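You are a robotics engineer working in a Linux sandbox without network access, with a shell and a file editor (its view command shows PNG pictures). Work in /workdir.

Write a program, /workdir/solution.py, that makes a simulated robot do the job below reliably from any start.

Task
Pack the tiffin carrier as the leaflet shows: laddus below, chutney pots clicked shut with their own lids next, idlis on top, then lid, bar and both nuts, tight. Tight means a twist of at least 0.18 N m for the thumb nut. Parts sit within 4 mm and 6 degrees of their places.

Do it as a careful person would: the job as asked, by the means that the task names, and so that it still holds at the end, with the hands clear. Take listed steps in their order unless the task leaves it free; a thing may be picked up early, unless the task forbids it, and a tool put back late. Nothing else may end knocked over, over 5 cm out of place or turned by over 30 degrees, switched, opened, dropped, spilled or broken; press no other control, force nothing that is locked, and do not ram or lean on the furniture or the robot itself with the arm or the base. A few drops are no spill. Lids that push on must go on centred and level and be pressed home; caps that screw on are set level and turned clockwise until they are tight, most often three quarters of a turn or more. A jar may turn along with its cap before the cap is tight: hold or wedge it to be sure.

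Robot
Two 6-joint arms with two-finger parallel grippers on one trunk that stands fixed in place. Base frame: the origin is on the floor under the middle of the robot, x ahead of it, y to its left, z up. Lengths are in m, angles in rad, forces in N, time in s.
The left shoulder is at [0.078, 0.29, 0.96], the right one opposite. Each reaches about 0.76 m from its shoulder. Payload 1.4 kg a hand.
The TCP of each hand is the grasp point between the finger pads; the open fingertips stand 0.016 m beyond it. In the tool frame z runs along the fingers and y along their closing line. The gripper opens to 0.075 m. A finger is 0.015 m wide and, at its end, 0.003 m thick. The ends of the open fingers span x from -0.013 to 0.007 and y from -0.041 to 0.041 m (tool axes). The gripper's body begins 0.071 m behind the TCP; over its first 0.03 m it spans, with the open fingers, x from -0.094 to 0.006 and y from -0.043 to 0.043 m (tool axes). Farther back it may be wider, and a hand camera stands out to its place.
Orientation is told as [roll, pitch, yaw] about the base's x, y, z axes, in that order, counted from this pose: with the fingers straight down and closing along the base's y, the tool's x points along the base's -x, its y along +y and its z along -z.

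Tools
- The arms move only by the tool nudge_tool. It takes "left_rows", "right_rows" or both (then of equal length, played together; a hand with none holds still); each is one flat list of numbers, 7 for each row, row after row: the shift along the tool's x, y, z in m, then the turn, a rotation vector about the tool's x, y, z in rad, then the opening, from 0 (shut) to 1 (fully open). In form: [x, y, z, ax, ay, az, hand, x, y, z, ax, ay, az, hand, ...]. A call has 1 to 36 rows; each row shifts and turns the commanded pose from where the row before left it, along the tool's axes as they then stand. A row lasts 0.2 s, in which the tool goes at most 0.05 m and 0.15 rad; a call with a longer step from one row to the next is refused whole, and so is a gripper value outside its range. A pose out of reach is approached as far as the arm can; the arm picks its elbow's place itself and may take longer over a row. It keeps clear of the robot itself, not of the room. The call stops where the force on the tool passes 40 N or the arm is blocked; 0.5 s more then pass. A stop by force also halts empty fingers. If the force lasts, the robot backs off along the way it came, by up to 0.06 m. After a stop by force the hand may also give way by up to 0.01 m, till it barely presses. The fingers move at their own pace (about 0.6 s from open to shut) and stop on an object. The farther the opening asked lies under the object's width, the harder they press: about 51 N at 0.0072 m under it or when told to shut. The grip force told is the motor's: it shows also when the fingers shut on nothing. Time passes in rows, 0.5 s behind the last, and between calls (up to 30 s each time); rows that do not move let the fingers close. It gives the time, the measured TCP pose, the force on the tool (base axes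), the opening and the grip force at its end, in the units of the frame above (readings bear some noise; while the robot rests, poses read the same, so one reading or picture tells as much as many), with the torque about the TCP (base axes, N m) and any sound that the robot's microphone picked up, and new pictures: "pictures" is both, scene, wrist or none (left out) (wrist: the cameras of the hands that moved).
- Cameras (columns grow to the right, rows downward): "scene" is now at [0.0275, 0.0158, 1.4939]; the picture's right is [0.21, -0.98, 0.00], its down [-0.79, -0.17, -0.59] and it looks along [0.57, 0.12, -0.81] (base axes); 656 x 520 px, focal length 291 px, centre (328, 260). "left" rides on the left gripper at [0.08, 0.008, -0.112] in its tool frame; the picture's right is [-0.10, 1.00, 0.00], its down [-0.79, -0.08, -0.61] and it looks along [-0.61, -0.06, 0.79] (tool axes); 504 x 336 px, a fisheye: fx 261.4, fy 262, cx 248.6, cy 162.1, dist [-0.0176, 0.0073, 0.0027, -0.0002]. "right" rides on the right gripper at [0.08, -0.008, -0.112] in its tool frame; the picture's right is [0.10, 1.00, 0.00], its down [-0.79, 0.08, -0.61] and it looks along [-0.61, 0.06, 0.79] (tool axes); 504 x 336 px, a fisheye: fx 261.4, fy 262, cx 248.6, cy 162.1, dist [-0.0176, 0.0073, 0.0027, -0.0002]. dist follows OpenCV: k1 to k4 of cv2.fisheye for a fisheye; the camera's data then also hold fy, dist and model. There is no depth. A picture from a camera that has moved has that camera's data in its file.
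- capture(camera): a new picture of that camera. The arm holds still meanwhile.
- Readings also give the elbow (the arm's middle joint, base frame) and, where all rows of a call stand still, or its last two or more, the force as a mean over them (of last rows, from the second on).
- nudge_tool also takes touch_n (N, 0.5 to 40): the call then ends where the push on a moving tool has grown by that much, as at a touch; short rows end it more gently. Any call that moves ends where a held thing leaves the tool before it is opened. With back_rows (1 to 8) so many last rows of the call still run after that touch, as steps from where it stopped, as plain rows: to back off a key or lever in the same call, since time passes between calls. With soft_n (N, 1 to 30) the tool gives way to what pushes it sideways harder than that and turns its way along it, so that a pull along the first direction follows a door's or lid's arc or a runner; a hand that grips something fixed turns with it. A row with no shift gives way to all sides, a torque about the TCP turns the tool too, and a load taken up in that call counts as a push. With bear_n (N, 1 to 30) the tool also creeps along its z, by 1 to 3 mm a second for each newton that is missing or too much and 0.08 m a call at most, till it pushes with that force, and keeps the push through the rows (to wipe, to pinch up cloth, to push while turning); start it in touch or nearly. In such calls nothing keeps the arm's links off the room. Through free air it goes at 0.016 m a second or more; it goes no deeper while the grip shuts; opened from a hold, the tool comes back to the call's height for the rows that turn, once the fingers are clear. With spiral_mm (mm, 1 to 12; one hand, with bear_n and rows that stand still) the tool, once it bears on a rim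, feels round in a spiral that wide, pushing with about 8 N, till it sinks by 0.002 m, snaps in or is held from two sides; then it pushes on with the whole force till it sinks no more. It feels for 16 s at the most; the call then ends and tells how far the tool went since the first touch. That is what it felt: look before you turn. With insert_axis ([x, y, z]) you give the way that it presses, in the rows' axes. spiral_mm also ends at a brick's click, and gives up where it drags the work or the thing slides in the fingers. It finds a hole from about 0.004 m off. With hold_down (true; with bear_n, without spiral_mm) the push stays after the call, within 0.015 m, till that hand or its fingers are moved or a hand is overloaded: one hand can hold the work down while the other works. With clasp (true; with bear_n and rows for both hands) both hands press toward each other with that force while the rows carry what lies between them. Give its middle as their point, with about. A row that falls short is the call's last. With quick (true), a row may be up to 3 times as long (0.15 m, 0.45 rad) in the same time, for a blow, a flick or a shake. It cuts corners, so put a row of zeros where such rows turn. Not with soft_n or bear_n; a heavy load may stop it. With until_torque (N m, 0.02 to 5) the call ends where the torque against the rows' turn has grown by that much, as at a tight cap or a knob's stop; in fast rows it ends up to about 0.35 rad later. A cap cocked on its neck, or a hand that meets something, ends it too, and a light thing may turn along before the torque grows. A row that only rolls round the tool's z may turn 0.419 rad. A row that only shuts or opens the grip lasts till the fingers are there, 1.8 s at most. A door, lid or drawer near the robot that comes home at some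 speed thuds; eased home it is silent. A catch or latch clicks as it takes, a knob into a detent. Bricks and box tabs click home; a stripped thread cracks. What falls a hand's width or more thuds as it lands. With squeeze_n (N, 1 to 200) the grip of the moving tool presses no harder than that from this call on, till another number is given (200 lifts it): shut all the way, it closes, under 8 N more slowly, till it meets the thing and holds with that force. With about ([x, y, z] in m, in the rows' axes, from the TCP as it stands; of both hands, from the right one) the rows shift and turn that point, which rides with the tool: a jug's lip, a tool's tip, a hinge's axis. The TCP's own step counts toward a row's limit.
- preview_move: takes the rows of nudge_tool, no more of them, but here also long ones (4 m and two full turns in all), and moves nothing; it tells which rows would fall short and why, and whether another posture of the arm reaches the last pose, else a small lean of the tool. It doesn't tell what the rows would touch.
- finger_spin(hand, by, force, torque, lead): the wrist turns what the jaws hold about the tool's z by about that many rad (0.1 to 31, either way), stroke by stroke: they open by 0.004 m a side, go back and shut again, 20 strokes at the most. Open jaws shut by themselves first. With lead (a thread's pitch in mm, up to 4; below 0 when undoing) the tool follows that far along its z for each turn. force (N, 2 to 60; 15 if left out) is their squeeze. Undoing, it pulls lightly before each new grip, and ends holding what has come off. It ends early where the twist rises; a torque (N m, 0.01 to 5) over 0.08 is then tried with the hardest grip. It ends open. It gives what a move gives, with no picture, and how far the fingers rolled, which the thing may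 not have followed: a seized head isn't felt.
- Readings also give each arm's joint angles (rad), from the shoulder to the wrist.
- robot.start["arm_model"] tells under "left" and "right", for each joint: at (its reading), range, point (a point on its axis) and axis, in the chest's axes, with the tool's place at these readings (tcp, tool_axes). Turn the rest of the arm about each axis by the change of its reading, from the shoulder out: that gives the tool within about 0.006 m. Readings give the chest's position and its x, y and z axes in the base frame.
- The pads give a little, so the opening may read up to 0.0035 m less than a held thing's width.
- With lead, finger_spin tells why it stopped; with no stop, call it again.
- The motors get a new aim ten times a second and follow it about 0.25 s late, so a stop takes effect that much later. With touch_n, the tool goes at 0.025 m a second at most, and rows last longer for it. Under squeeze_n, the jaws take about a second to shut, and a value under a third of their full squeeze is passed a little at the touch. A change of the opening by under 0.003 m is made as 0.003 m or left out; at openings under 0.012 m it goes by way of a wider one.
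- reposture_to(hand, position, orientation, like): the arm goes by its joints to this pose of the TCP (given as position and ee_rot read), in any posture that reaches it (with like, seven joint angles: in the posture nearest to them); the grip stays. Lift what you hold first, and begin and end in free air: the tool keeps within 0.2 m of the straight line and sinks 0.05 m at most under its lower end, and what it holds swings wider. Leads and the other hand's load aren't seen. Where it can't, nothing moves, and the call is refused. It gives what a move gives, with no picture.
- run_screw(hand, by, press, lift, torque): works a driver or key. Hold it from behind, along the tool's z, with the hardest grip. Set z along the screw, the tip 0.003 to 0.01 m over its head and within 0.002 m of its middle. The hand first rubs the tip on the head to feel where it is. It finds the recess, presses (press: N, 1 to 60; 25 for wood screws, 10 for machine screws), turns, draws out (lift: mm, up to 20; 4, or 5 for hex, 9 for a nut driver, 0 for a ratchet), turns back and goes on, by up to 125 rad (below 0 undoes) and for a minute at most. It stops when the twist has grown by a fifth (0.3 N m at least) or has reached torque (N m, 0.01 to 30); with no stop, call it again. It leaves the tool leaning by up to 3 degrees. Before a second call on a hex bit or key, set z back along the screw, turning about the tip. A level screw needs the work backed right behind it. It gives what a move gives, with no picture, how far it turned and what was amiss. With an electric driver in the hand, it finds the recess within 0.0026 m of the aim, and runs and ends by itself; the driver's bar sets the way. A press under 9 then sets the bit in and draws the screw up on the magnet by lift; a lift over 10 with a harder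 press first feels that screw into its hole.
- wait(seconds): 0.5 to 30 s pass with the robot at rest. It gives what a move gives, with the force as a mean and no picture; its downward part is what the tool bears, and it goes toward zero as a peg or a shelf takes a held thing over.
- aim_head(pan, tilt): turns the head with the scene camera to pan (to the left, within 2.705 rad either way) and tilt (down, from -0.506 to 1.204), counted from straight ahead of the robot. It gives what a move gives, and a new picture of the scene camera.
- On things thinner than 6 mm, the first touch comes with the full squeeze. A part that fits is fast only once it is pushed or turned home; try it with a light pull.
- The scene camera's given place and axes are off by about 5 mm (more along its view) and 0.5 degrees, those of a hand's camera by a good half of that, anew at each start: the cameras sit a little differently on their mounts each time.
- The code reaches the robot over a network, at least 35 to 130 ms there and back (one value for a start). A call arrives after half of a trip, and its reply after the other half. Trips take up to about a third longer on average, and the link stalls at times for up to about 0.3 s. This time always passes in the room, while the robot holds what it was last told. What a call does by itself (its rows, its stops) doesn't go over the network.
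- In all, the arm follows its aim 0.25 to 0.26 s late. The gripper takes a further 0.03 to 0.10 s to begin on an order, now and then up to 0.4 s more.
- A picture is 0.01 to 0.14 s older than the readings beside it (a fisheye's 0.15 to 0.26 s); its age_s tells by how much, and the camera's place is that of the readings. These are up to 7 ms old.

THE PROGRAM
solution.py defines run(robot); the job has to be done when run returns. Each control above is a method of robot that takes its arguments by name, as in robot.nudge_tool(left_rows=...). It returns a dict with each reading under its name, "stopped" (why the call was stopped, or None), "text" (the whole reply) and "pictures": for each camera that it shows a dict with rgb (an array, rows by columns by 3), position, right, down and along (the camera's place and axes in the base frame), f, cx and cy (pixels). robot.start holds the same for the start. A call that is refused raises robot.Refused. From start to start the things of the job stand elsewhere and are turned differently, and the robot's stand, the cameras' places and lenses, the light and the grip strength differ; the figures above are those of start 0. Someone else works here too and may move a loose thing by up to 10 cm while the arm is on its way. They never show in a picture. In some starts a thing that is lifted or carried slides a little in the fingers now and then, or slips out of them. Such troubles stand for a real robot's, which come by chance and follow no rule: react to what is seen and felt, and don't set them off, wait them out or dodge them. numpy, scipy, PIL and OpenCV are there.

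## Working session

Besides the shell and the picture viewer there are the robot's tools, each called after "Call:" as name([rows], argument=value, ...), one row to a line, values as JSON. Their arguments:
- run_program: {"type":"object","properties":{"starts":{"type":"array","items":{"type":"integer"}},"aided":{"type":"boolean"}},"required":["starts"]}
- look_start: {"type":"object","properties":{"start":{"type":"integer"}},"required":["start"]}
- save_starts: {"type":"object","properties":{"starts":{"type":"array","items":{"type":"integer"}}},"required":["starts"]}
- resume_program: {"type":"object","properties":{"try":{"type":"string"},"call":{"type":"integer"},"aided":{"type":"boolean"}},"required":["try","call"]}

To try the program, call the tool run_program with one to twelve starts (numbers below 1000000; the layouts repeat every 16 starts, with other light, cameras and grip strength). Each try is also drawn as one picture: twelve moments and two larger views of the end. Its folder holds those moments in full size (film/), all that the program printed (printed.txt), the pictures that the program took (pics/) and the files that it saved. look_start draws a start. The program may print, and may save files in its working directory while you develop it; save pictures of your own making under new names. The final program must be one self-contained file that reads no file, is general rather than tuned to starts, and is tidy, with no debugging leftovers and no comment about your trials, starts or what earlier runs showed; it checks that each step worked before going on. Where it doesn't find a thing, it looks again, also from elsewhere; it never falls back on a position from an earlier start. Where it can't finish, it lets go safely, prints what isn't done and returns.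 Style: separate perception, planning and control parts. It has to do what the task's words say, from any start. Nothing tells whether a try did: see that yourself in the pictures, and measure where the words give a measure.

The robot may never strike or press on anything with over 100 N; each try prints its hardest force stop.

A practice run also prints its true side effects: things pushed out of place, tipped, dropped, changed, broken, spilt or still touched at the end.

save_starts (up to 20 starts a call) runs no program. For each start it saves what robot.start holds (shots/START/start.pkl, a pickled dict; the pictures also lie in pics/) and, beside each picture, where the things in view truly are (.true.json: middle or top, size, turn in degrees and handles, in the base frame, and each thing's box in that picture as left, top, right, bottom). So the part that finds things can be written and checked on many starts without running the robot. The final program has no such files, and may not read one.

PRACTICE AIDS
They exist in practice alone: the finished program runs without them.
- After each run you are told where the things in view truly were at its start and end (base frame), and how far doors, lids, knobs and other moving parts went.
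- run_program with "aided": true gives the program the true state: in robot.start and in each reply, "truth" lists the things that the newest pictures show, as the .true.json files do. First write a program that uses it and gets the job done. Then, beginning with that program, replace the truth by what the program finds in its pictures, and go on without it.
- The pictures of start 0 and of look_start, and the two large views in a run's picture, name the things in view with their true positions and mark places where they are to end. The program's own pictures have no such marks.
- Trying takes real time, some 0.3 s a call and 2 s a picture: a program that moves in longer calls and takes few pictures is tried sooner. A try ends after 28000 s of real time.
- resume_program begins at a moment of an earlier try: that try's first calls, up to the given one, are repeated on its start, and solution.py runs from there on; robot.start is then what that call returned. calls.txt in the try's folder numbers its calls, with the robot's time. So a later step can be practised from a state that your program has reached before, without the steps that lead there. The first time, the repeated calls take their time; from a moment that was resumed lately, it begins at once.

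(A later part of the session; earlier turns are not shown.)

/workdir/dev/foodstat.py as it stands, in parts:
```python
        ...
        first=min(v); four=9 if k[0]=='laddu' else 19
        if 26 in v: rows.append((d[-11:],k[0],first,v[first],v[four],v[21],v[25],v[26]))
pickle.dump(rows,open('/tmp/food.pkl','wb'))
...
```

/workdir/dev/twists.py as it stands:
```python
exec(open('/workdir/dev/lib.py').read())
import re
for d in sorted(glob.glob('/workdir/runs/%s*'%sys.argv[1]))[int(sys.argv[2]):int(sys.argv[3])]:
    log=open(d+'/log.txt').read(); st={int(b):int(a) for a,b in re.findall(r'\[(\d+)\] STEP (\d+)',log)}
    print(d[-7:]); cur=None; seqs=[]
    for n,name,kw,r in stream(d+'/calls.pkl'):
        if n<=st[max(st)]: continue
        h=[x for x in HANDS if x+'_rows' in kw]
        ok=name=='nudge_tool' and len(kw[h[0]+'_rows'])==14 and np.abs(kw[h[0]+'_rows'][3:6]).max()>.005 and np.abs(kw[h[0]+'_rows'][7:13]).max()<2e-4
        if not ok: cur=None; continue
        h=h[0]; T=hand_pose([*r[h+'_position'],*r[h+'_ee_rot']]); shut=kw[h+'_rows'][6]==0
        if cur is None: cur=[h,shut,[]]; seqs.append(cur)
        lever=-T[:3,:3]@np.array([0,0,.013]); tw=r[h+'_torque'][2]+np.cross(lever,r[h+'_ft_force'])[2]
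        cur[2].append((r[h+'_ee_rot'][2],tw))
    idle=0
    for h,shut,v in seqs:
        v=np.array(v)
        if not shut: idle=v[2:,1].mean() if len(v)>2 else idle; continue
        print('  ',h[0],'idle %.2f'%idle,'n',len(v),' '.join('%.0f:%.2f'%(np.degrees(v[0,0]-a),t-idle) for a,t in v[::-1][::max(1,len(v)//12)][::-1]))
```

Call:
run_program(starts=[32,48,40,44,46,61,12,34,38,14,21,23], aided=true)

```text
start 32: the program ran to its end; ended at 2123 s after 998 calls; force stops 0; side effects: none; picture: runs/036_start32/film.png
truly, at the start (base frame, m): tiffin frame middle [0.545, 0.167, 0.831], turned -90.0 degrees; divided tin middle [0.475, 0.415, 0.768], turned -49.0 degrees; pot tin middle [0.625, 0.561, 0.768], turned -39.0 degrees; divided tin middle [0.627, 0.417, 0.768], turned -47.0 degrees; tiffin lid middle [0.473, 0.559, 0.753], turned -41.0 degrees; laddu middle [0.437, -0.033, 0.763], turned -95.0 degrees; idli middle [0.51, -0.04, 0.755], turned -95.0 degrees; laddu middle [0.431, -0.105, 0.763], turned -95.0 degrees; idli middle [0.503, -0.111, 0.755], turned -95.0 degrees; laddu middle [0.424, -0.176, 0.763], turned -95.0 degrees; idli middle [0.497, -0.183, 0.755], turned -95.0 degrees; laddu middle [0.418, -0.248, 0.763], turned -95.0 degrees; idli middle [0.49, -0.255, 0.755], turned -95.0 degrees; chutney pot middle [0.583, -0.046, 0.757], turned -95.0 degrees; chutney pot middle [0.563, -0.261, 0.757], turned -95.0 degrees; carrying bar middle [0.65, -0.11, 0.772], turned -95.0 degrees
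truly, at the end (base frame, m): tiffin frame middle [0.41, 0.101, 0.831], turned -44.0 degrees; divided tin middle [0.41, 0.1, 0.773], turned -44.0 degrees; pot tin middle [0.41, 0.101, 0.818], turned -44.0 degrees; divided tin middle [0.41, 0.1, 0.863], turned -44.0 degrees; tiffin lid middle [0.41, 0.101, 0.893], turned -44.0 degrees; carrying bar middle [0.409, 0.102, 0.919], turned -45.0 degrees; thumb nut middle [0.36, 0.149, 0.916], turned -72.0 degrees; thumb nut middle [0.459, 0.053, 0.916], turned -157.0 degrees; purple parts tray middle [0.537, -0.15, 0.748], turned -95.0 degrees
[211] the pot tin has been moved
[446] the idli does not sit right
ALL DONE
frame [410. 101.] -44.0| tin(1,-1,z9,y0) tin(-0,0,z54,y0) tin(1,-1,z99,y0) lid(-0,0,z144,y0) bar(-1,0,z151,y-1) nut(-69,-0,z167,y-28) nut(69,-0,z167,y67)
calls 998 clock 2123.4 real 2600 cpu 156

start 48: the program ran to its end; ended at 1266 s after 638 calls; force stops 0; side effects: none; picture: runs/036_start48/film.png
truly, at the start (base frame, m): tiffin frame middle [0.545, 0.166, 0.831], turned -90.0 degrees; divided tin middle [0.475, 0.415, 0.768], turned -49.0 degrees; pot tin middle [0.625, 0.561, 0.768], turned -39.0 degrees; divided tin middle [0.627, 0.417, 0.768], turned -47.0 degrees; tiffin lid middle [0.473, 0.559, 0.753], turned -41.0 degrees; laddu middle [0.437, -0.033, 0.763], turned -95.0 degrees; idli middle [0.51, -0.04, 0.755], turned -95.0 degrees; laddu middle [0.431, -0.105, 0.763], turned -95.0 degrees; idli middle [0.503, -0.111, 0.755], turned -95.0 degrees; laddu middle [0.424, -0.177, 0.763], turned -95.0 degrees; idli middle [0.497, -0.183, 0.755], turned -95.0 degrees; laddu middle [0.418, -0.248, 0.763], turned -95.0 degrees; idli middle [0.49, -0.255,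 0.755], turned -95.0 degrees; chutney pot middle [0.582, -0.046, 0.757], turned -95.0 degrees; chutney pot middle [0.563, -0.261, 0.757], turned -95.0 degrees; carrying bar middle [0.65, -0.111, 0.772], turned -95.0 degrees
truly, at the end (base frame, m): tiffin frame middle [0.405, 0.086, 0.831], turned -65.0 degrees; divided tin middle [0.405, 0.085, 0.773], turned -66.0 degrees; pot tin middle [0.405, 0.086, 0.818], turned -65.0 degrees; divided tin middle [0.382, 0.071, 0.866], turned -43.0 degrees; tiffin lid middle [0.382, 0.071, 0.896], turned -42.0 degrees; carrying bar middle [0.649, -0.112, 0.772], turned -95.0 degrees; chutney pot lid middle [0.394, 0.11, 0.827], turned -70.0 degrees; thumb nut middle [0.648, -0.227, 0.753], turned -95.0 degrees; thumb nut middle [0.627, -0.276, 0.753], turned -95.0 degrees; purple parts tray middle [0.536, -0.153, 0.748], turned -95.0 degrees
[271] the pot tin does not go onto the rods
[566] the lid does not sit right
[589] the lid does not go all the way down
[635] the right hand cannot reach that far
[635] the right hand cannot reach that far
[635] the right hand cannot reach that far
[635] the right hand cannot reach that far
[635] the right hand cannot reach that far
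[635] the right hand cannot reach that far
[635] the right hand cannot reach that far
GAVE UP at the bar
frame [405.  86.] -65.0| tin(1,-0,z9,y-1) tin(0,0,z54,y0) tin(4,-27,z102,y22) lid(4,-27,z147,y23) idli(17,0,z108) idli(32,-41,z108) idli(-14,-59,z108) idli(-26,-14,z108) lid(-26,0,z81) lid(26,-0,z81)
calls 638 clock 1265.8 real 1408 cpu 140

start 40: the program ran to its end; ended at 2100 s after 941 calls; force stops 0; side effects: none; picture: runs/036_start40/film.png
truly, at the start (base frame, m): tiffin frame middle [0.57, 0.011, 0.831], turned -111.0 degrees; divided tin middle [0.441, 0.267, 0.768], turned -52.0 degrees; pot tin middle [0.597, 0.406, 0.768], turned -42.0 degrees; divided tin middle [0.593, 0.262, 0.768], turned -50.0 degrees; tiffin lid middle [0.445, 0.411, 0.753], turned -44.0 degrees; laddu middle [0.41, -0.155, 0.763], turned -95.0 degrees; idli middle [0.482, -0.161, 0.755], turned -95.0 degrees; laddu middle [0.404, -0.227, 0.763], turned -95.0 degrees; idli middle [0.476, -0.233, 0.755], turned -95.0 degrees; laddu middle [0.398, -0.298, 0.763], turned -95.0 degrees; idli middle [0.47, -0.305, 0.755], turned -95.0 degrees; laddu middle [0.391, -0.37, 0.763], turned -95.0 degrees; idli middle [0.464, -0.376, 0.755], turned -95.0 degrees; chutney pot middle [0.555, -0.167, 0.757], turned -95.0 degrees; chutney pot middle [0.537, -0.382, 0.757], turned -95.0 degrees; carrying bar middle [0.623, -0.231, 0.772], turned -95.0 degrees
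truly, at the end (base frame, m): tiffin frame middle [0.342, -0.023, 0.831], turned -45.0 degrees; divided tin middle [0.343, -0.022, 0.773], turned -45.0 degrees; pot tin middle [0.342, -0.023, 0.818], turned -45.0 degrees; divided tin middle [0.343, -0.022, 0.863], turned -45.0 degrees; tiffin lid middle [0.343, -0.022, 0.893], turned -46.0 degrees; carrying bar middle [0.343, -0.022, 0.919], turned -45.0 degrees; thumb nut middle [0.294, 0.026, 0.916], turned -65.0 degrees; thumb nut middle [0.391, -0.072, 0.916], turned -155.0 degrees; purple parts tray middle [0.51, -0.272, 0.748], turned -95.0 degrees
ALL DONE
frame [342. -23.] -45.0| tin(0,1,z9,y0) tin(0,0,z54,y0) tin(0,1,z99,y0) lid(0,1,z144,y-1) bar(0,1,z151,y0) nut(-69,1,z167,y-20) nut(69,-0,z167,y70)
calls 941 clock 2099.8 real 2530 cpu 162

start 44: the program ran to its end; ended at 2136 s after 1026 calls; force stops 0; side effects: none; picture: runs/036_start44/film.png
truly, at the start (base frame, m): tiffin frame middle [0.52, 0.136, 0.831], turned 16.0 degrees; divided tin middle [0.421, 0.415, 0.768], turned -61.0 degrees; pot tin middle [0.598, 0.528, 0.768], turned -51.0 degrees; divided tin middle [0.57, 0.386, 0.768], turned -59.0 degrees; tiffin lid middle [0.449, 0.557, 0.753], turned -53.0 degrees; laddu middle [0.376, -0.079, 0.763], turned -87.0 degrees; idli middle [0.448, -0.076, 0.755], turned -87.0 degrees; laddu middle [0.379, -0.151, 0.763], turned -87.0 degrees; idli middle [0.452, -0.148, 0.755], turned -87.0 degrees; laddu middle [0.383, -0.223, 0.763], turned -87.0 degrees; idli middle [0.456, -0.219, 0.755], turned -87.0 degrees; laddu middle [0.386, -0.295, 0.763], turned -87.0 degrees; idli middle [0.459, -0.291, 0.755], turned -87.0 degrees; chutney pot middle [0.521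, -0.072, 0.757], turned -87.0 degrees; chutney pot middle [0.532, -0.288, 0.757], turned -87.0 degrees; carrying bar middle [0.597, -0.126, 0.772], turned -87.0 degrees
truly, at the end (base frame, m): tiffin frame middle [0.363, 0.059, 0.831], turned -41.0 degrees; divided tin middle [0.363, 0.059, 0.773], turned -42.0 degrees; pot tin middle [0.363, 0.059, 0.818], turned -41.0 degrees; divided tin middle [0.364, 0.06, 0.863], turned -41.0 degrees; tiffin lid middle [0.363, 0.059, 0.893], turned -41.0 degrees; carrying bar middle [0.363, 0.059, 0.919], turned -41.0 degrees; thumb nut middle [0.415, 0.014, 0.916], turned -165.0 degrees; thumb nut middle [0.311, 0.105, 0.916], turned -65.0 degrees; purple parts tray middle [0.491, -0.182, 0.748], turned -87.0 degrees; purple parts tray middle [0.509, 0.472, 0.748], turned -101.0 degrees
ALL DONE
frame [363.  59.] -41.0| tin(-0,0,z9,y-1) tin(-0,0,z54,y0) tin(0,1,z99,y0) lid(-0,0,z144,y0) bar(-0,0,z151,y0) nut(69,0,z167,y56) nut(-69,1,z167,y-24)
calls 1026 clock 2136.1 real 2587 cpu 149

start 46: the program ran to its end; ended at 2097 s after 995 calls; force stops 0; side effects: none; picture: runs/036_start46/film.png
truly, at the start (base frame, m): tiffin frame middle [0.528, 0.015, 0.831], turned 11.0 degrees; divided tin middle [0.351, 0.227, 0.768], turned -54.0 degrees; pot tin middle [0.512, 0.361, 0.768], turned -44.0 degrees; divided tin middle [0.503, 0.217, 0.768], turned -52.0 degrees; tiffin lid middle [0.361, 0.371, 0.753], turned -46.0 degrees; laddu middle [0.348, -0.142, 0.763], turned -96.0 degrees; idli middle [0.42, -0.149, 0.755], turned -96.0 degrees; laddu middle [0.34, -0.213, 0.763], turned -96.0 degrees; idli middle [0.401, -0.225, 0.755], turned -179.0 degrees; laddu middle [0.333,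 -0.285, 0.763], turned -96.0 degrees; idli middle [0.391, -0.287, 0.755], turned -95.0 degrees; laddu middle [0.325, -0.356, 0.763], turned -96.0 degrees; idli middle [0.398, -0.364, 0.755], turned -96.0 degrees; chutney pot middle [0.493, -0.157, 0.757], turned -96.0 degrees; chutney pot middle [0.471, -0.371, 0.757], turned -96.0 degrees; carrying bar middle [0.56, -0.222, 0.772], turned -96.0 degrees
truly, at the end (base frame, m): tiffin frame middle [0.318, -0.001, 0.831], turned -43.0 degrees; divided tin middle [0.318, -0.002, 0.863], turned -43.0 degrees; pot tin middle [0.318, -0.001, 0.818], turned -42.0 degrees; divided tin middle [0.319, -0.001, 0.773], turned -43.0 degrees; tiffin lid middle [0.318, -0.002, 0.893], turned -43.0 degrees; carrying bar middle [0.317, -0.001, 0.919], turned -43.0 degrees; thumb nut middle [0.368, -0.048, 0.916], turned -148.0 degrees; thumb nut middle [0.267, 0.046, 0.916], turned -93.0 degrees; purple parts tray middle [0.446, -0.26, 0.748], turned -96.0 degrees; purple parts tray middle [0.432, 0.294, 0.748], turned -94.0 degrees
[494] the idli does not sit right
ALL DONE
frame [318.  -1.] -43.0| tin(1,-1,z99,y0) tin(0,0,z54,y1) tin(1,1,z9,y0) lid(1,-1,z144,y0) bar(-1,-1,z151,y0) nut(69,-0,z167,y75) nut(-69,-0,z167,y-50)
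calls 995 clock 2097.5 real 2615 cpu 168

start 61: the program ran to its end; ended at 2217 s after 1034 calls; force stops 0; side effects: none; picture: runs/036_start61/film.png
truly, at the start (base frame, m): tiffin frame middle [0.445, 0.164, 0.831], turned 53.0 degrees; divided tin middle [0.364, 0.404, 0.768], turned -52.0 degrees; pot tin middle [0.521, 0.543, 0.768], turned -42.0 degrees; divided tin middle [0.516, 0.399, 0.768], turned -50.0 degrees; tiffin lid middle [0.369, 0.548, 0.753], turned -44.0 degrees; laddu middle [0.358, -0.015, 0.763], turned -90.0 degrees; idli middle [0.431, -0.014, 0.755], turned -90.0 degrees; laddu middle [0.358, -0.087, 0.763], turned -90.0 degrees; idli middle [0.431, -0.086, 0.755], turned -90.0 degrees; laddu middle [0.358, -0.159, 0.763], turned -90.0 degrees; idli middle [0.431, -0.158, 0.755], turned -90.0 degrees; laddu middle [0.359, -0.231, 0.763], turned -90.0 degrees; idli middle [0.432, -0.23, 0.755], turned -90.0 degrees; chutney pot middle [0.504, -0.014, 0.757], turned -90.0 degrees; chutney pot middle [0.505, -0.23, 0.757], turned -90.0 degrees; carrying bar middle [0.577, -0.072, 0.772], turned -90.0 degrees
truly, at the end (base frame, m): tiffin frame middle [0.32, 0.118, 0.831], turned -34.0 degrees; divided tin middle [0.321, 0.119, 0.773], turned -34.0 degrees; pot tin middle [0.32, 0.118, 0.818], turned -34.0 degrees; divided tin middle [0.32, 0.117, 0.863], turned -34.0 degrees; tiffin lid middle [0.32, 0.118, 0.893], turned -33.0 degrees; carrying bar middle [0.32, 0.119, 0.919], turned -34.0 degrees; thumb nut middle [0.263, 0.157, 0.916], turned -44.0 degrees; thumb nut middle [0.378, 0.08, 0.916], turned 145.0 degrees; purple parts tray middle [0.443, 0.474, 0.748], turned -92.0 degrees;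 purple parts tray middle [0.468, -0.122, 0.748], turned -90.0 degrees
[184] the laddu does not sit right
[440] the idli does not get to its place
[441] the right hand finds no clear way
[515] the idli does not sit right
[528] the idli slipped out of the right hand
ALL DONE
frame [320. 118.] -34.0| tin(0,1,z9,y0) tin(0,0,z54,y0) tin(1,-1,z99,y0) lid(0,0,z144,y1) bar(-1,1,z151,y0) nut(-69,0,z167,y-10) nut(69,1,z167,y-1)
calls 1034 clock 2216.6 real 2668 cpu 165

start 12: the program ran to its end; ended at 2140 s after 1037 calls; force stops 0; side effects: none; picture: runs/036_start12/film.png
truly, at the start (base frame, m): tiffin frame middle [0.52, 0.136, 0.831], turned 16.0 degrees; divided tin middle [0.421, 0.416, 0.768], turned -61.0 degrees; pot tin middle [0.598, 0.528, 0.768], turned -51.0 degrees; divided tin middle [0.57, 0.387, 0.768], turned -59.0 degrees; tiffin lid middle [0.448, 0.557, 0.753], turned -53.0 degrees; laddu middle [0.376, -0.079, 0.763], turned -87.0 degrees; idli middle [0.448, -0.075, 0.755], turned -87.0 degrees; laddu middle [0.379, -0.151, 0.763], turned -87.0 degrees; idli middle [0.452, -0.147, 0.755], turned -87.0 degrees; laddu middle [0.383, -0.223, 0.763], turned -87.0 degrees; idli middle [0.456, -0.219, 0.755], turned -87.0 degrees; laddu middle [0.387, -0.295, 0.763], turned -87.0 degrees; idli middle [0.459, -0.291, 0.755], turned -87.0 degrees; chutney pot middle [0.521, -0.072, 0.757], turned -87.0 degrees; chutney pot middle [0.532, -0.287, 0.757], turned -87.0 degrees; carrying bar middle [0.597, -0.126, 0.772], turned -87.0 degrees
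truly, at the end (base frame, m): tiffin frame middle [0.366, 0.065, 0.831], turned -38.0 degrees; divided tin middle [0.366, 0.064, 0.773], turned -38.0 degrees; pot tin middle [0.367, 0.065, 0.818], turned -38.0 degrees; divided tin middle [0.367, 0.065, 0.863], turned -38.0 degrees; tiffin lid middle [0.366, 0.065, 0.893], turned -38.0 degrees; carrying bar middle [0.365, 0.065, 0.919], turned -38.0 degrees; thumb nut middle [0.421, 0.023, 0.916], turned -169.0 degrees; thumb nut middle [0.311, 0.107, 0.916], turned -57.0 degrees; purple parts tray middle [0.491, -0.181, 0.748], turned -87.0 degrees; purple parts tray middle [0.509, 0.472, 0.748], turned -101.0 degrees
ALL DONE
frame [366.  65.] -38.0| tin(1,-1,z9,y0) tin(1,1,z54,y0) tin(1,1,z99,y0) lid(0,0,z144,y0) bar(-1,-1,z151,y0) nut(69,1,z167,y49) nut(-69,-1,z167,y-19)
calls 1037 clock 2139.7 real 2700 cpu 153

start 34: the program ran to its end; ended at 1978 s after 910 calls; force stops 0; side effects: none; picture: runs/036_start34/film.png
truly, at the start (base frame, m): tiffin frame middle [0.47, 0.076, 0.831], turned 45.0 degrees; divided tin middle [0.424, 0.318, 0.768], turned -50.0 degrees; pot tin middle [0.576, 0.462, 0.768], turned -40.0 degrees; divided tin middle [0.576, 0.318, 0.768], turned -48.0 degrees; tiffin lid middle [0.424, 0.462, 0.753], turned -42.0 degrees; laddu middle [0.382, -0.149, 0.763], turned -81.0 degrees; idli middle [0.454, -0.137, 0.755], turned -81.0 degrees; laddu middle [0.393, -0.22, 0.763], turned -81.0 degrees; idli middle [0.482, -0.22, 0.755], turned -85.0 degrees; laddu middle [0.405, -0.291, 0.763], turned -81.0 degrees; idli middle [0.477, -0.28, 0.755], turned -81.0 degrees; laddu middle [0.417, -0.362, 0.763], turned -81.0 degrees; idli middle [0.489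, -0.351, 0.755], turned -81.0 degrees; chutney pot middle [0.526, -0.126, 0.757], turned -81.0 degrees; chutney pot middle [0.561, -0.339, 0.757], turned -81.0 degrees; carrying bar middle [0.607, -0.171, 0.772], turned -81.0 degrees
truly, at the end (base frame, m): tiffin frame middle [0.367, -0.017, 0.831], turned -48.0 degrees; divided tin middle [0.368, -0.017, 0.773], turned -48.0 degrees; pot tin middle [0.368, -0.017, 0.818], turned -48.0 degrees; divided tin middle [0.367, -0.016, 0.863], turned -48.0 degrees; tiffin lid middle [0.367, -0.017, 0.893], turned -48.0 degrees; carrying bar middle [0.367, -0.018, 0.919], turned -48.0 degrees; thumb nut middle [0.413, -0.068, 0.916], turned -158.0 degrees; thumb nut middle [0.321, 0.034, 0.916], turned 32.0 degrees; purple parts tray middle [0.508, -0.238, 0.748], turned -81.0 degrees; purple parts tray middle [0.5, 0.39, 0.748], turned -90.0 degrees
ALL DONE
frame [367. -17.] -48.0| tin(1,1,z9,y0) tin(1,1,z54,y0) tin(-1,1,z99,y0) lid(0,-0,z144,y0) bar(1,-1,z151,y0) nut(69,0,z167,y70) nut(-69,-0,z167,y80)
calls 910 clock 1977.8 real 2447 cpu 164

start 38: the program ran to its end; ended at 2397 s after 1111 calls; force stops 0; side effects: none; picture: runs/036_start38/film.png
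truly, at the start (base frame, m): tiffin frame middle [0.538, -0.036, 0.831], turned 34.0 degrees; divided tin middle [0.464, 0.215, 0.768], turned -58.0 degrees; pot tin middle [0.634, 0.338, 0.768], turned -48.0 degrees; divided tin middle [0.615, 0.195, 0.768], turned -56.0 degrees; tiffin lid middle [0.484, 0.358, 0.753], turned -50.0 degrees; laddu middle [0.426, -0.229, 0.763], turned -86.0 degrees; idli middle [0.499, -0.223, 0.755], turned -86.0 degrees; laddu middle [0.431, -0.3, 0.763], turned -86.0 degrees; idli middle [0.504, -0.295, 0.755], turned -86.0 degrees; laddu middle [0.436, -0.372, 0.763], turned -86.0 degrees; idli middle [0.498, -0.353, 0.755], turned 90.0 degrees; laddu middle [0.442, -0.444, 0.763], turned -86.0 degrees; idli middle [0.514, -0.439, 0.755], turned -86.0 degrees; chutney pot middle [0.572, -0.218, 0.757], turned -86.0 degrees; chutney pot middle [0.587, -0.433, 0.757], turned -86.0 degrees; carrying bar middle [0.649, -0.271, 0.772], turned -86.0 degrees
truly, at the end (base frame, m): tiffin frame middle [0.401, -0.059, 0.831], turned -56.0 degrees; divided tin middle [0.402, -0.058, 0.773], turned -56.0 degrees; pot tin middle [0.401, -0.059, 0.818], turned -55.0 degrees; divided tin middle [0.402, -0.058, 0.863], turned -56.0 degrees; tiffin lid middle [0.402, -0.058, 0.893], turned -56.0 degrees; carrying bar middle [0.402, -0.059, 0.919], turned -56.0 degrees; thumb nut middle [0.44, -0.116, 0.916], turned -145.0 degrees; thumb nut middle [0.362, -0.002, 0.916], turned -34.0 degrees; purple parts tray middle [0.544, -0.328, 0.748], turned -86.0 degrees
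[90] the divided tin has been moved
[1028] the nut is not to be seen
ALL DONE
frame [401. -59.] -56.0| tin(-0,1,z9,y0) tin(0,0,z54,y1) tin(-0,1,z99,y0) lid(-0,1,z144,y0) bar(1,1,z151,y0) nut(69,0,z167,y-89) nut(-69,-0,z167,y22)
calls 1111 clock 2396.6 real 2967 cpu 173

start 14: the program ran to its end; ended at 2166 s after 1039 calls; force stops 0; side effects: none; picture: runs/036_start14/film.png
truly, at the start (base frame, m): tiffin frame middle [0.528, 0.015, 0.831], turned 11.0 degrees; divided tin middle [0.351, 0.227, 0.768], turned -54.0 degrees; pot tin middle [0.512, 0.361, 0.768], turned -44.0 degrees; divided tin middle [0.503, 0.217, 0.768], turned -52.0 degrees; tiffin lid middle [0.361, 0.371, 0.753], turned -46.0 degrees; laddu middle [0.348, -0.142, 0.763], turned -96.0 degrees; idli middle [0.42, -0.149, 0.755], turned -96.0 degrees; laddu middle [0.34, -0.213, 0.763], turned -96.0 degrees; idli middle [0.401, -0.225, 0.755], turned -179.0 degrees; laddu middle [0.333, -0.285, 0.763], turned -96.0 degrees; idli middle [0.391, -0.287, 0.755], turned -95.0 degrees; laddu middle [0.325, -0.356, 0.763], turned -96.0 degrees; idli middle [0.398, -0.364, 0.755], turned -96.0 degrees; chutney pot middle [0.493, -0.157, 0.757], turned -96.0 degrees; chutney pot middle [0.471, -0.371, 0.757], turned -96.0 degrees; carrying bar middle [0.56, -0.222, 0.772], turned -96.0 degrees
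truly, at the end (base frame, m): tiffin frame middle [0.316, -0.004, 0.831], turned -42.0 degrees; divided tin middle [0.315, -0.003, 0.863], turned -42.0 degrees; pot tin middle [0.316, -0.004, 0.818], turned -42.0 degrees; divided tin middle [0.316, -0.003, 0.773], turned -42.0 degrees; tiffin lid middle [0.316, -0.004, 0.893], turned -42.0 degrees; carrying bar middle [0.315, -0.003, 0.919], turned -42.0 degrees; thumb nut middle [0.367, -0.049, 0.916], turned -148.0 degrees; thumb nut middle [0.264, 0.042, 0.916], turned -97.0 degrees; purple parts tray middle [0.446, -0.26, 0.748], turned -96.0 degrees; purple parts tray middle [0.432, 0.294, 0.748], turned -94.0 degrees
[506] the idli does not sit right
[517] the idli is not to be seen
ALL DONE
frame [316.  -4.] -42.0| tin(-1,0,z99,y0) tin(0,0,z54,y0) tin(-1,1,z9,y0) lid(0,0,z144,y0) bar(-1,0,z151,y0) nut(68,1,z167,y74) nut(-69,-1,z167,y-55)
calls 1039 clock 2166.4 real 2663 cpu 172

start 21: the program ran to its end; ended at 2067 s after 928 calls; force stops 0; side effects: none; picture: runs/036_start21/film.png
truly, at the start (base frame, m): tiffin frame middle [0.497, 0.016, 0.831], turned 149.0 degrees; divided tin middle [0.414, 0.25, 0.768], turned -54.0 degrees; pot tin middle [0.576, 0.382, 0.768], turned -44.0 degrees; divided tin middle [0.565, 0.239, 0.768], turned -52.0 degrees; tiffin lid middle [0.424, 0.393, 0.753], turned -46.0 degrees; laddu middle [0.375, -0.194, 0.763], turned -80.0 degrees; idli middle [0.447, -0.182, 0.755], turned -80.0 degrees; laddu middle [0.388, -0.265, 0.763], turned -80.0 degrees; idli middle [0.463, -0.24, 0.755], turned 15.0 degrees; laddu middle [0.4, -0.336, 0.763], turned -80.0 degrees; idli middle [0.457, -0.317, 0.755], turned 105.0 degrees; laddu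 middle [0.412, -0.407, 0.763], turned -80.0 degrees; idli middle [0.484, -0.395, 0.755], turned -80.0 degrees; chutney pot middle [0.519, -0.17, 0.757], turned -80.0 degrees; chutney pot middle [0.556, -0.382, 0.757], turned -80.0 degrees; carrying bar middle [0.601, -0.214, 0.772], turned -80.0 degrees
truly, at the end (base frame, m): tiffin frame middle [0.37, -0.055, 0.831], turned 129.0 degrees; divided tin middle [0.37, -0.054, 0.773], turned -51.0 degrees; pot tin middle [0.371, -0.055, 0.818], turned -51.0 degrees; divided tin middle [0.371, -0.054, 0.863], turned -51.0 degrees; tiffin lid middle [0.371, -0.055, 0.893], turned -51.0 degrees; carrying bar middle [0.371, -0.054, 0.919], turned -51.0 degrees; thumb nut middle [0.327, -0.001, 0.916], turned -77.0 degrees; thumb nut middle [0.414, -0.109, 0.916], turned -56.0 degrees; purple parts tray middle [0.502, -0.282, 0.748], turned -80.0 degrees
ALL DONE
frame [370. -55.] 129.0| tin(1,-1,z9,y0) tin(-1,-1,z54,y0) tin(0,-1,z99,y0) lid(-1,-1,z144,y0) bar(0,-1,z151,y0) nut(69,-1,z167,y-26) nut(-70,-0,z167,y-5)
calls 928 clock 2066.9 real 2690 cpu 183

start 23: the program ran to its end; ended at 2271 s after 1064 calls; force stops 0; side effects: none; picture: runs/036_start23/film.png
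truly, at the start (base frame, m): tiffin frame middle [0.482, 0.057, 0.831], turned -87.0 degrees; divided tin middle [0.434, 0.372, 0.768], turned -58.0 degrees; pot tin middle [0.604, 0.494, 0.768], turned -48.0 degrees; divided tin middle [0.585, 0.352, 0.768], turned -56.0 degrees; tiffin lid middle [0.454, 0.515, 0.753], turned -50.0 degrees; laddu middle [0.39, -0.106, 0.763], turned -93.0 degrees; idli middle [0.463, -0.109, 0.755], turned -93.0 degrees; laddu middle [0.387, -0.178, 0.763], turned -93.0 degrees; idli middle [0.459, -0.181, 0.755], turned -93.0 degrees; laddu middle [0.383, -0.25, 0.763], turned -93.0 degrees; idli middle [0.457, -0.271, 0.755], turned 85.0 degrees; laddu middle [0.38, -0.322, 0.763], turned -93.0 degrees; idli middle [0.453, -0.325, 0.755], turned -93.0 degrees; chutney pot middle [0.536, -0.113, 0.757], turned -93.0 degrees; chutney pot middle [0.526, -0.328, 0.757], turned -93.0 degrees; carrying bar middle [0.606, -0.174, 0.772], turned -93.0 degrees
truly, at the end (base frame, m): tiffin frame middle [0.368, 0.026, 0.831], turned -44.0 degrees; divided tin middle [0.368, 0.025, 0.773], turned -44.0 degrees; pot tin middle [0.368, 0.025, 0.818], turned -43.0 degrees; divided tin middle [0.368, 0.026, 0.863], turned -44.0 degrees; tiffin lid middle [0.368, 0.025, 0.893], turned -44.0 degrees; carrying bar middle [0.367, 0.025, 0.919], turned -43.0 degrees; thumb nut middle [0.318, 0.073, 0.916], turned -76.0 degrees; thumb nut middle [0.417, -0.022, 0.916], turned 142.0 degrees; purple parts tray middle [0.495, -0.219, 0.748], turned -93.0 degrees
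[234] the right hand finds no clear way
[792] the nut does not go onto the rods
ALL DONE
frame [368.  26.] -44.0| tin(1,-1,z9,y0) tin(1,-1,z54,y1) tin(0,0,z99,y0) lid(1,-1,z144,y0) bar(-0,-1,z151,y1) nut(-69,-1,z167,y-32) nut(69,-0,z167,y6)
calls 1064 clock 2271.4 real 2896 cpu 173
```

```bash
cd /workdir; export OMP_NUM_THREADS=1 OPENBLAS_NUM_THREADS=1; awk '/STEP 15/,/STEP 17/' runs/036_start48/log.txt | grep -v pulse | cut -c1-260 | head -90
```

```text
[407] STEP 15 the top tin
[408]   move r 23 [ 214. -300. 1002.] err [ 4.6 -0.2  2. ] 1.3deg dq [  3.  -1. -12.  -8.   3.  -4.] bend 1.69 F [1.6, -1.0, 1.3] w 0.0
[409]   move l 25 [577. 382. 820.] err [-0.4  1.2 -0.8] 0.2deg dq [-2.  5. -7.  6.  1. -1.] bend 0.58 F [-3.7, -1.3, -1.1] w 12.3
[411] look l cam 0.3mm 0.05deg tra:90 tra:100 fra:86(1.6,0.4) idl:93 redC:95(1.5,0.4) div:88 pot:74(1.5,0.4)
[412]   move l 7 [577. 380. 787.] err [-0.3 -0.4 -0.3] 0.2deg dq [ -0.  -5.  12. -10.  -3.  -0.] bend 0.67 F [0.6, 0.1, -0.3] w 26.4
[413] look l cam 0.3mm 0.09deg tra:100 fra:75 idl:90 div:62 pot:60
[415]   move l 7 [575. 380. 817.] err [-2.2 -0.9 -2.9] 0.5deg dq [ 1.  1.  9. -1. -0. -1.] bend 0.61 F [3.7, 0.9, -0.8] w 4.2
[416] look l cam 0.5mm 0.02deg tra:90 tra:100 fra:86 idl:93 redC:90 div:76(1.9,2.1) pot:77
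[417]   move l 22 [405. 136. 947.] err [ 0.2 -0.5 -0.7] 0.2deg dq [ 0.  4. -3.  2. -2. -2.] bend 1.40 F [1.9, -0.4, -1.6] w 4.2
[418] look l cam 0.2mm 0.05deg tra:100 idl:100 idl:100 idl:100 redC:85 greC:86 div:78(0.7,0.4) pot:88
[419]   move l 14 [363.  66. 940.] err [-1.1 -0.9  1.9] 0.1deg dq [ 3. -3. -4.  6. -0.  3.] bend 1.45 F [-0.6, 0.3, -1.8] w 4.2
[420] look l cam 0.1mm 0.10deg tra:100 idl:92 idl:100 idl:100 div:71(0.1,0.2)
[421]   move l 4 [365.  67. 929.] err [ 0.8 -0.   0.8] 0.2deg dq [-1. -1. -2. -1.  1.  0.] bend 1.50 F [-0.5, 0.0, -1.1] w 4.2
[422] look l cam 0.2mm 0.06deg tra:100 idl:100 idl:100 idl:100 div:74(0.1,0.1)
[423]   move l 8 [363.  68. 916.] err [-0.1 -0.  -0.5] 0.1deg dq [-0.  2. -0.  0. -1. -1.] bend 1.50 F [-2.1, 1.7, -2.8] w 4.2
[423]   DIP divided tin [-1.4 -0.2 -9. ] frame unseen 0.92
[424] look l cam 0.5mm 0.02deg tra:100 idl:100 idl:100 div:84(0.3,0.2) pot:85
[425]   move l 7 [364.  67. 889.] err [ 0.5 -0.3 -1.1] 0.2deg dq [-2.  4. -1. -2. -4. -2.] bend 1.60 F [2.5, -1.9, -1.6] w 4.2
[426] look l cam 0.5mm 0.05deg tra:100 fra:70 idl:100 idl:95 div:76(0.2,0.2)
[427]   move l 4 [364.  67. 882.] err [ 1.1 -1.   2.2] 0.3deg dq [ 1. -1. -6.  3. -0. -2.] bend 1.62 F [0.2, 1.3, 0.5] w 4.2
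[427]   LEAVE divided tin [-1.8 -0.  -0.7 -1.   4.5 -2.1]
[430]   move l 11 [365.  67. 943.] err [1.2 0.1 2.7] 0.3deg dq [-2. -2. -8.  5.  0. -1.] bend 1.45 F [3.1, -1.1, 0.8] w 12.1
[431] look l cam 0.3mm 0.07deg tra:100 fra:95 idl:100 idl:100 idl:100 bar:86 div:92(1.1,0.4)
[431]   APPROVE divided tin [-0.8 -0.   0.2 -6.3  3.7 -1.3] 0.92
[431] CHECKPOINT 15
[431] TRUE frame [411. 105.] -44.0| tin(1,-0,z9,y0) tin(1,-1,z54,y0) tin(1,-0,z99,y-1) laddu(24,24,z14,t2) laddu(23,-25,z14,t3) laddu(-24,-22,z12,t8) laddu(-21,23,z14,t2) pot(-26,-0,z60) pot(28,0,z60)
[431] STEP 16 idli 1
[432]   move l 25 [139. 479. 988.] err [-1.3 -0.9 -2.5] 0.4deg dq [ 1. -4. 14. -8.  6.  0.] bend 1.64 F [-0.9, -1.9, -1.9] w 12.1
[433]   move r 19 [ 490. -189.  801.] err [-2.2 -0.6 -1.3] 0.4deg dq [-1. -1.  8. -1. -0.  2.] bend 1.03 F [-1.4, -0.4, -1.3] w 0.0
[435] look r cam 0.5mm 0.13deg tra:98 fra:93(1.9,0.1) idl:86 idl:100 idl:97 bar:93 nut:89 nut:93 div:57(1.7,0.2) div:52(1.9,0.1)
[436]   move r 7 [ 490. -189.  767.] err [-1.6 -0.6 -1.2] 0.4deg dq [ 0.  2.  2.  3.  1. -1.] bend 1.06 F [-1.2, -0.2, -0.4] w 52.4
[438] look r cam 0.2mm 0.09deg tra:94 fra:77 idl:92 idl:93 idl:80 nut:93 nut:87 div:50
[440]   move r 7 [ 492. -189.  802.] err [ 0.3 -0.7  0.1] 0.1deg dq [-2.  2. -4.  4. -0. -0.] bend 1.02 F [0.4, 0.5, -0.1] w 35.9
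[441] look r cam 0.4mm 0.03deg tra:97 fra:95 idl:85 idl:85 idl:92 idl:100(0.2,0.6) bar:94 nut:89 nut:89 div:60 div:54
[442]   move r 23 [373.  97. 927.] err [ 0.8  0.1 -1.6] 0.2deg dq [ -1.  10. -12.   5.  -2.  -2.] bend 0.44 F [-0.6, -0.8, -1.8] w 35.9
[443] look r cam 1.0mm 0.12deg tra:100 tra:100 fra:69 idl:97 idl:97 idl:57(0.1,0.3) bar:87 nut:82 div:83(0.8,0.4)
[444]   move r 9 [373.  98. 887.] err [ 1.7 -0.3  3. ] 0.4deg dq [-3. -4. -4.  2. -0. -4.] bend 0.65 F [6.4, 5.7, 2.3] w 35.9
[445] look r cam 0.9mm 0.10deg tra:100 tra:100 fra:76 idl:97 idl:93 bar:90 div:74
[447]   move r 4 [372.  99. 878.] err [0.4 0.3 1. ] 0.2deg dq [ 0. -0. -3.  1.  2.  1.] bend 0.69 F [0.8, 2.6, -0.2] w 35.9
[447]   LEAVE idli [ 0.2  0.5  9.   1.7 -2.2 -0.8]
[450]   move r 10 [373.  99. 924.] err [ 1.7  0.2 -1.3] 0.2deg dq [-2.  5. -3. -3.  0.  1.] bend 0.44 F [-4.4, -6.1, -4.3] w 42.9
[451] look r cam 1.3mm 0.19deg tra:100 tra:100 fra:66(1.0,0.2) idl:93 idl:97 idl:85 bar:90 nut:79 div:89(1.1,0.3)
[451]   APPROVE idli [ 0.7  0.   0.1  0.  -0.   0. ] 0.85
[451] CHECKPOINT 16
[451] TRUE frame [411. 105.] -44.0| tin(1,-0,z9,y0) tin(0,0,z54,y0) tin(-1,-1,z99,y-1) laddu(24,24,z14,t2) laddu(23,-25,z14,t3) laddu(-24,-22,z12,t8) idli(-23,-24,z105) laddu(-21,23,z14,t2) pot(-26,-0,z60) pot(27,-0,z60)
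[451] STEP 17 idli 2
```

```bash
cd /workdir && export OMP_NUM_THREADS=1 OPENBLAS_NUM_THREADS=1; sed -i 's/if 26 in v: rows.append((d\[-11:\],k\[0\],first,v\[first\],v\[four\],v\[21\],v\[25\],v\[26\]))/if 25 in v: rows.append((d[-11:],k[0],first,v[first],v[four],v[21],v[24],v[25]))/' dev/foodstat.py; (timeout 280 python3 dev/foodstat.py 036 > /tmp/food.txt 2>&1 &) ; timeout 200 python3 dev/twists.py 036 0 12
```

```text
start12
   r idle 0.17 n 17 0:0.12 1:0.14 3:0.15 5:0.16 6:0.17 7:0.15 10:0.16 13:0.23 16:0.22 19:0.25 22:0.21 24:0.28 26:0.26 29:0.29 30:0.33 31:0.30 33:0.31
   l idle 0.10 n 21 0:0.21 2:0.22 3:0.20 5:0.19 6:0.19 7:0.22 10:0.20 12:0.23 15:0.21 19:0.30 20:0.21 22:0.23 25:0.28 27:0.28 28:0.28 30:0.25 32:0.25 35:0.28 37:0.32 38:0.26 41:0.35
   r idle 0.16 n 3 0:0.29 1:0.50 1:0.57
start14
   r idle 0.13 n 13 0:0.14 2:0.17 3:0.22 4:0.19 6:0.19 7:0.23 9:0.24 13:0.25 15:0.31 17:0.26 19:0.27 21:0.31 22:0.31
   l idle 0.11 n 23 0:0.17 2:0.16 3:0.13 5:0.18 6:0.17 8:0.16 11:0.18 13:0.23 16:0.24 19:0.20 22:0.21 24:0.23 27:0.25 30:0.22 33:0.26 36:0.30 37:0.27 40:0.31 41:0.28 42:0.30 44:0.26 47:0.33 48:0.32
   r idle 0.13 n 3 0:0.22 0:0.47 2:0.46
start21
   r idle 0.14 n 29 0:0.09 3:0.12 6:0.13 10:0.11 16:0.12 21:0.13 27:0.16 33:0.16 38:0.16 44:0.19 49:0.25 55:0.27 61:0.30 63:0.31 66:0.32
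   l idle 0.11 n 3 0:0.17 1:0.31 3:0.32
start23
   r idle 0.12 n 26 2:0.12 4:0.09 7:0.08 13:0.15 19:0.16 24:0.16 30:0.19 35:0.22 41:0.24 46:0.26 51:0.30 55:0.32 58:0.31
   l idle 0.11 n 7 0:0.15 1:0.28 3:0.32 4:0.27 5:0.29 7:0.36 9:0.34
start32
   r idle 0.22 n 30 1:0.16 4:0.11 6:0.13 12:0.16 17:0.11 22:0.15 27:0.15 32:0.18 37:0.17 43:0.20 48:0.28 52:0.28 56:0.30 59:0.30 62:0.31
   l idle 0.13 n 3 0:0.15 1:0.36 2:0.43
start34
   r idle 0.13 n 14 0:0.10 2:0.18 3:0.17 4:0.18 6:0.20 7:0.20 10:0.21 12:0.22 16:0.25 18:0.25 21:0.27 22:0.27 25:0.33 26:0.32
   l idle 0.13 n 15 0:0.16 2:0.22 3:0.18 5:0.23 6:0.21 7:0.20 10:0.22 13:0.25 16:0.22 19:0.22 21:0.25 24:0.27 27:0.31 29:0.28 30:0.32
   r idle 0.14 n 3 0:0.21 1:0.39 2:0.42
start38
   r idle 0.13 n 27 0:0.04 3:0.07 5:0.08 10:0.11 15:0.09 21:0.11 27:0.10 32:0.08 38:0.09 43:0.13 49:0.12 54:0.16 60:0.15 65:0.14
   r idle 0.11 n 15 0:0.15 1:0.18 3:0.23 4:0.21 5:0.23 7:0.23 10:0.28 11:0.29 12:0.27 14:0.24 16:0.23 19:0.28 20:0.24 23:0.33 25:0.32
   l idle 0.14 n 16 0:0.16 1:0.23 3:0.25 4:0.24 6:0.24 7:0.27 10:0.21 12:0.30 14:0.29 15:0.26 18:0.30 20:0.30 21:0.29 22:0.32 24:0.27 26:0.32
   r idle 0.11 n 3 0:0.18 1:0.42 2:0.43
start40
   r idle 0.13 n 24 1:0.14 4:0.13 7:0.15 13:0.17 18:0.17 24:0.16 29:0.16 35:0.23 39:0.24 43:0.26 47:0.30 50:0.34
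   l idle 0.12 n 4 0:0.23 2:0.25 3:0.33 4:0.33
start44
   r idle 0.14 n 22 0:0.15 1:0.11 3:0.17 4:0.16 6:0.17 7:0.13 10:0.18 13:0.22 16:0.20 18:0.21 21:0.18 24:0.15 27:0.23 30:0.25 32:0.27 35:0.23 38:0.27 41:0.30 42:0.28 43:0.28 45:0.31 46:0.30
   l idle 0.10 n 11 0:0.15 1:0.23 3:0.26 5:0.23 6:0.27 7:0.20 10:0.23 12:0.28 14:0.27 17:0.31 18:0.32
   r idle 0.14 n 3 0:0.21 0:0.43 2:0.46
start46
   r idle 0.13 n 14 0:0.17 1:0.20 3:0.20 4:0.18 6:0.20 7:0.15 10:0.23 13:0.24 15:0.26 18:0.29 20:0.25 22:0.32 24:0.27 25:0.31
   l idle 0.10 n 20 0:0.19 2:0.16 3:0.20 5:0.20 6:0.20 7:0.20 10:0.24 13:0.21 16:0.23 19:0.23 21:0.23 24:0.24 27:0.28 29:0.26 31:0.26 34:0.30 36:0.29 37:0.28 38:0.32 40:0.34
   r idle 0.16 n 3 0:0.25 1:0.39 2:0.42
start48
start61
   r idle 0.18 n 14 0:0.16 1:0.16 3:0.17 4:0.13 6:0.19 7:0.13 10:0.17 13:0.23 16:0.23 18:0.24 21:0.26 24:0.32 26:0.26 28:0.32
   l idle 0.14 n 19 0:0.06 1:0.22 3:0.22 4:0.23 6:0.24 7:0.23 10:0.29 11:0.22 14:0.22 17:0.22 20:0.27 23:0.25 25:0.33 27:0.29 28:0.26 31:0.27 34:0.33 36:0.29 37:0.34
   r idle 0.16 n 3 0:0.20 1:0.40 2:0.31
```

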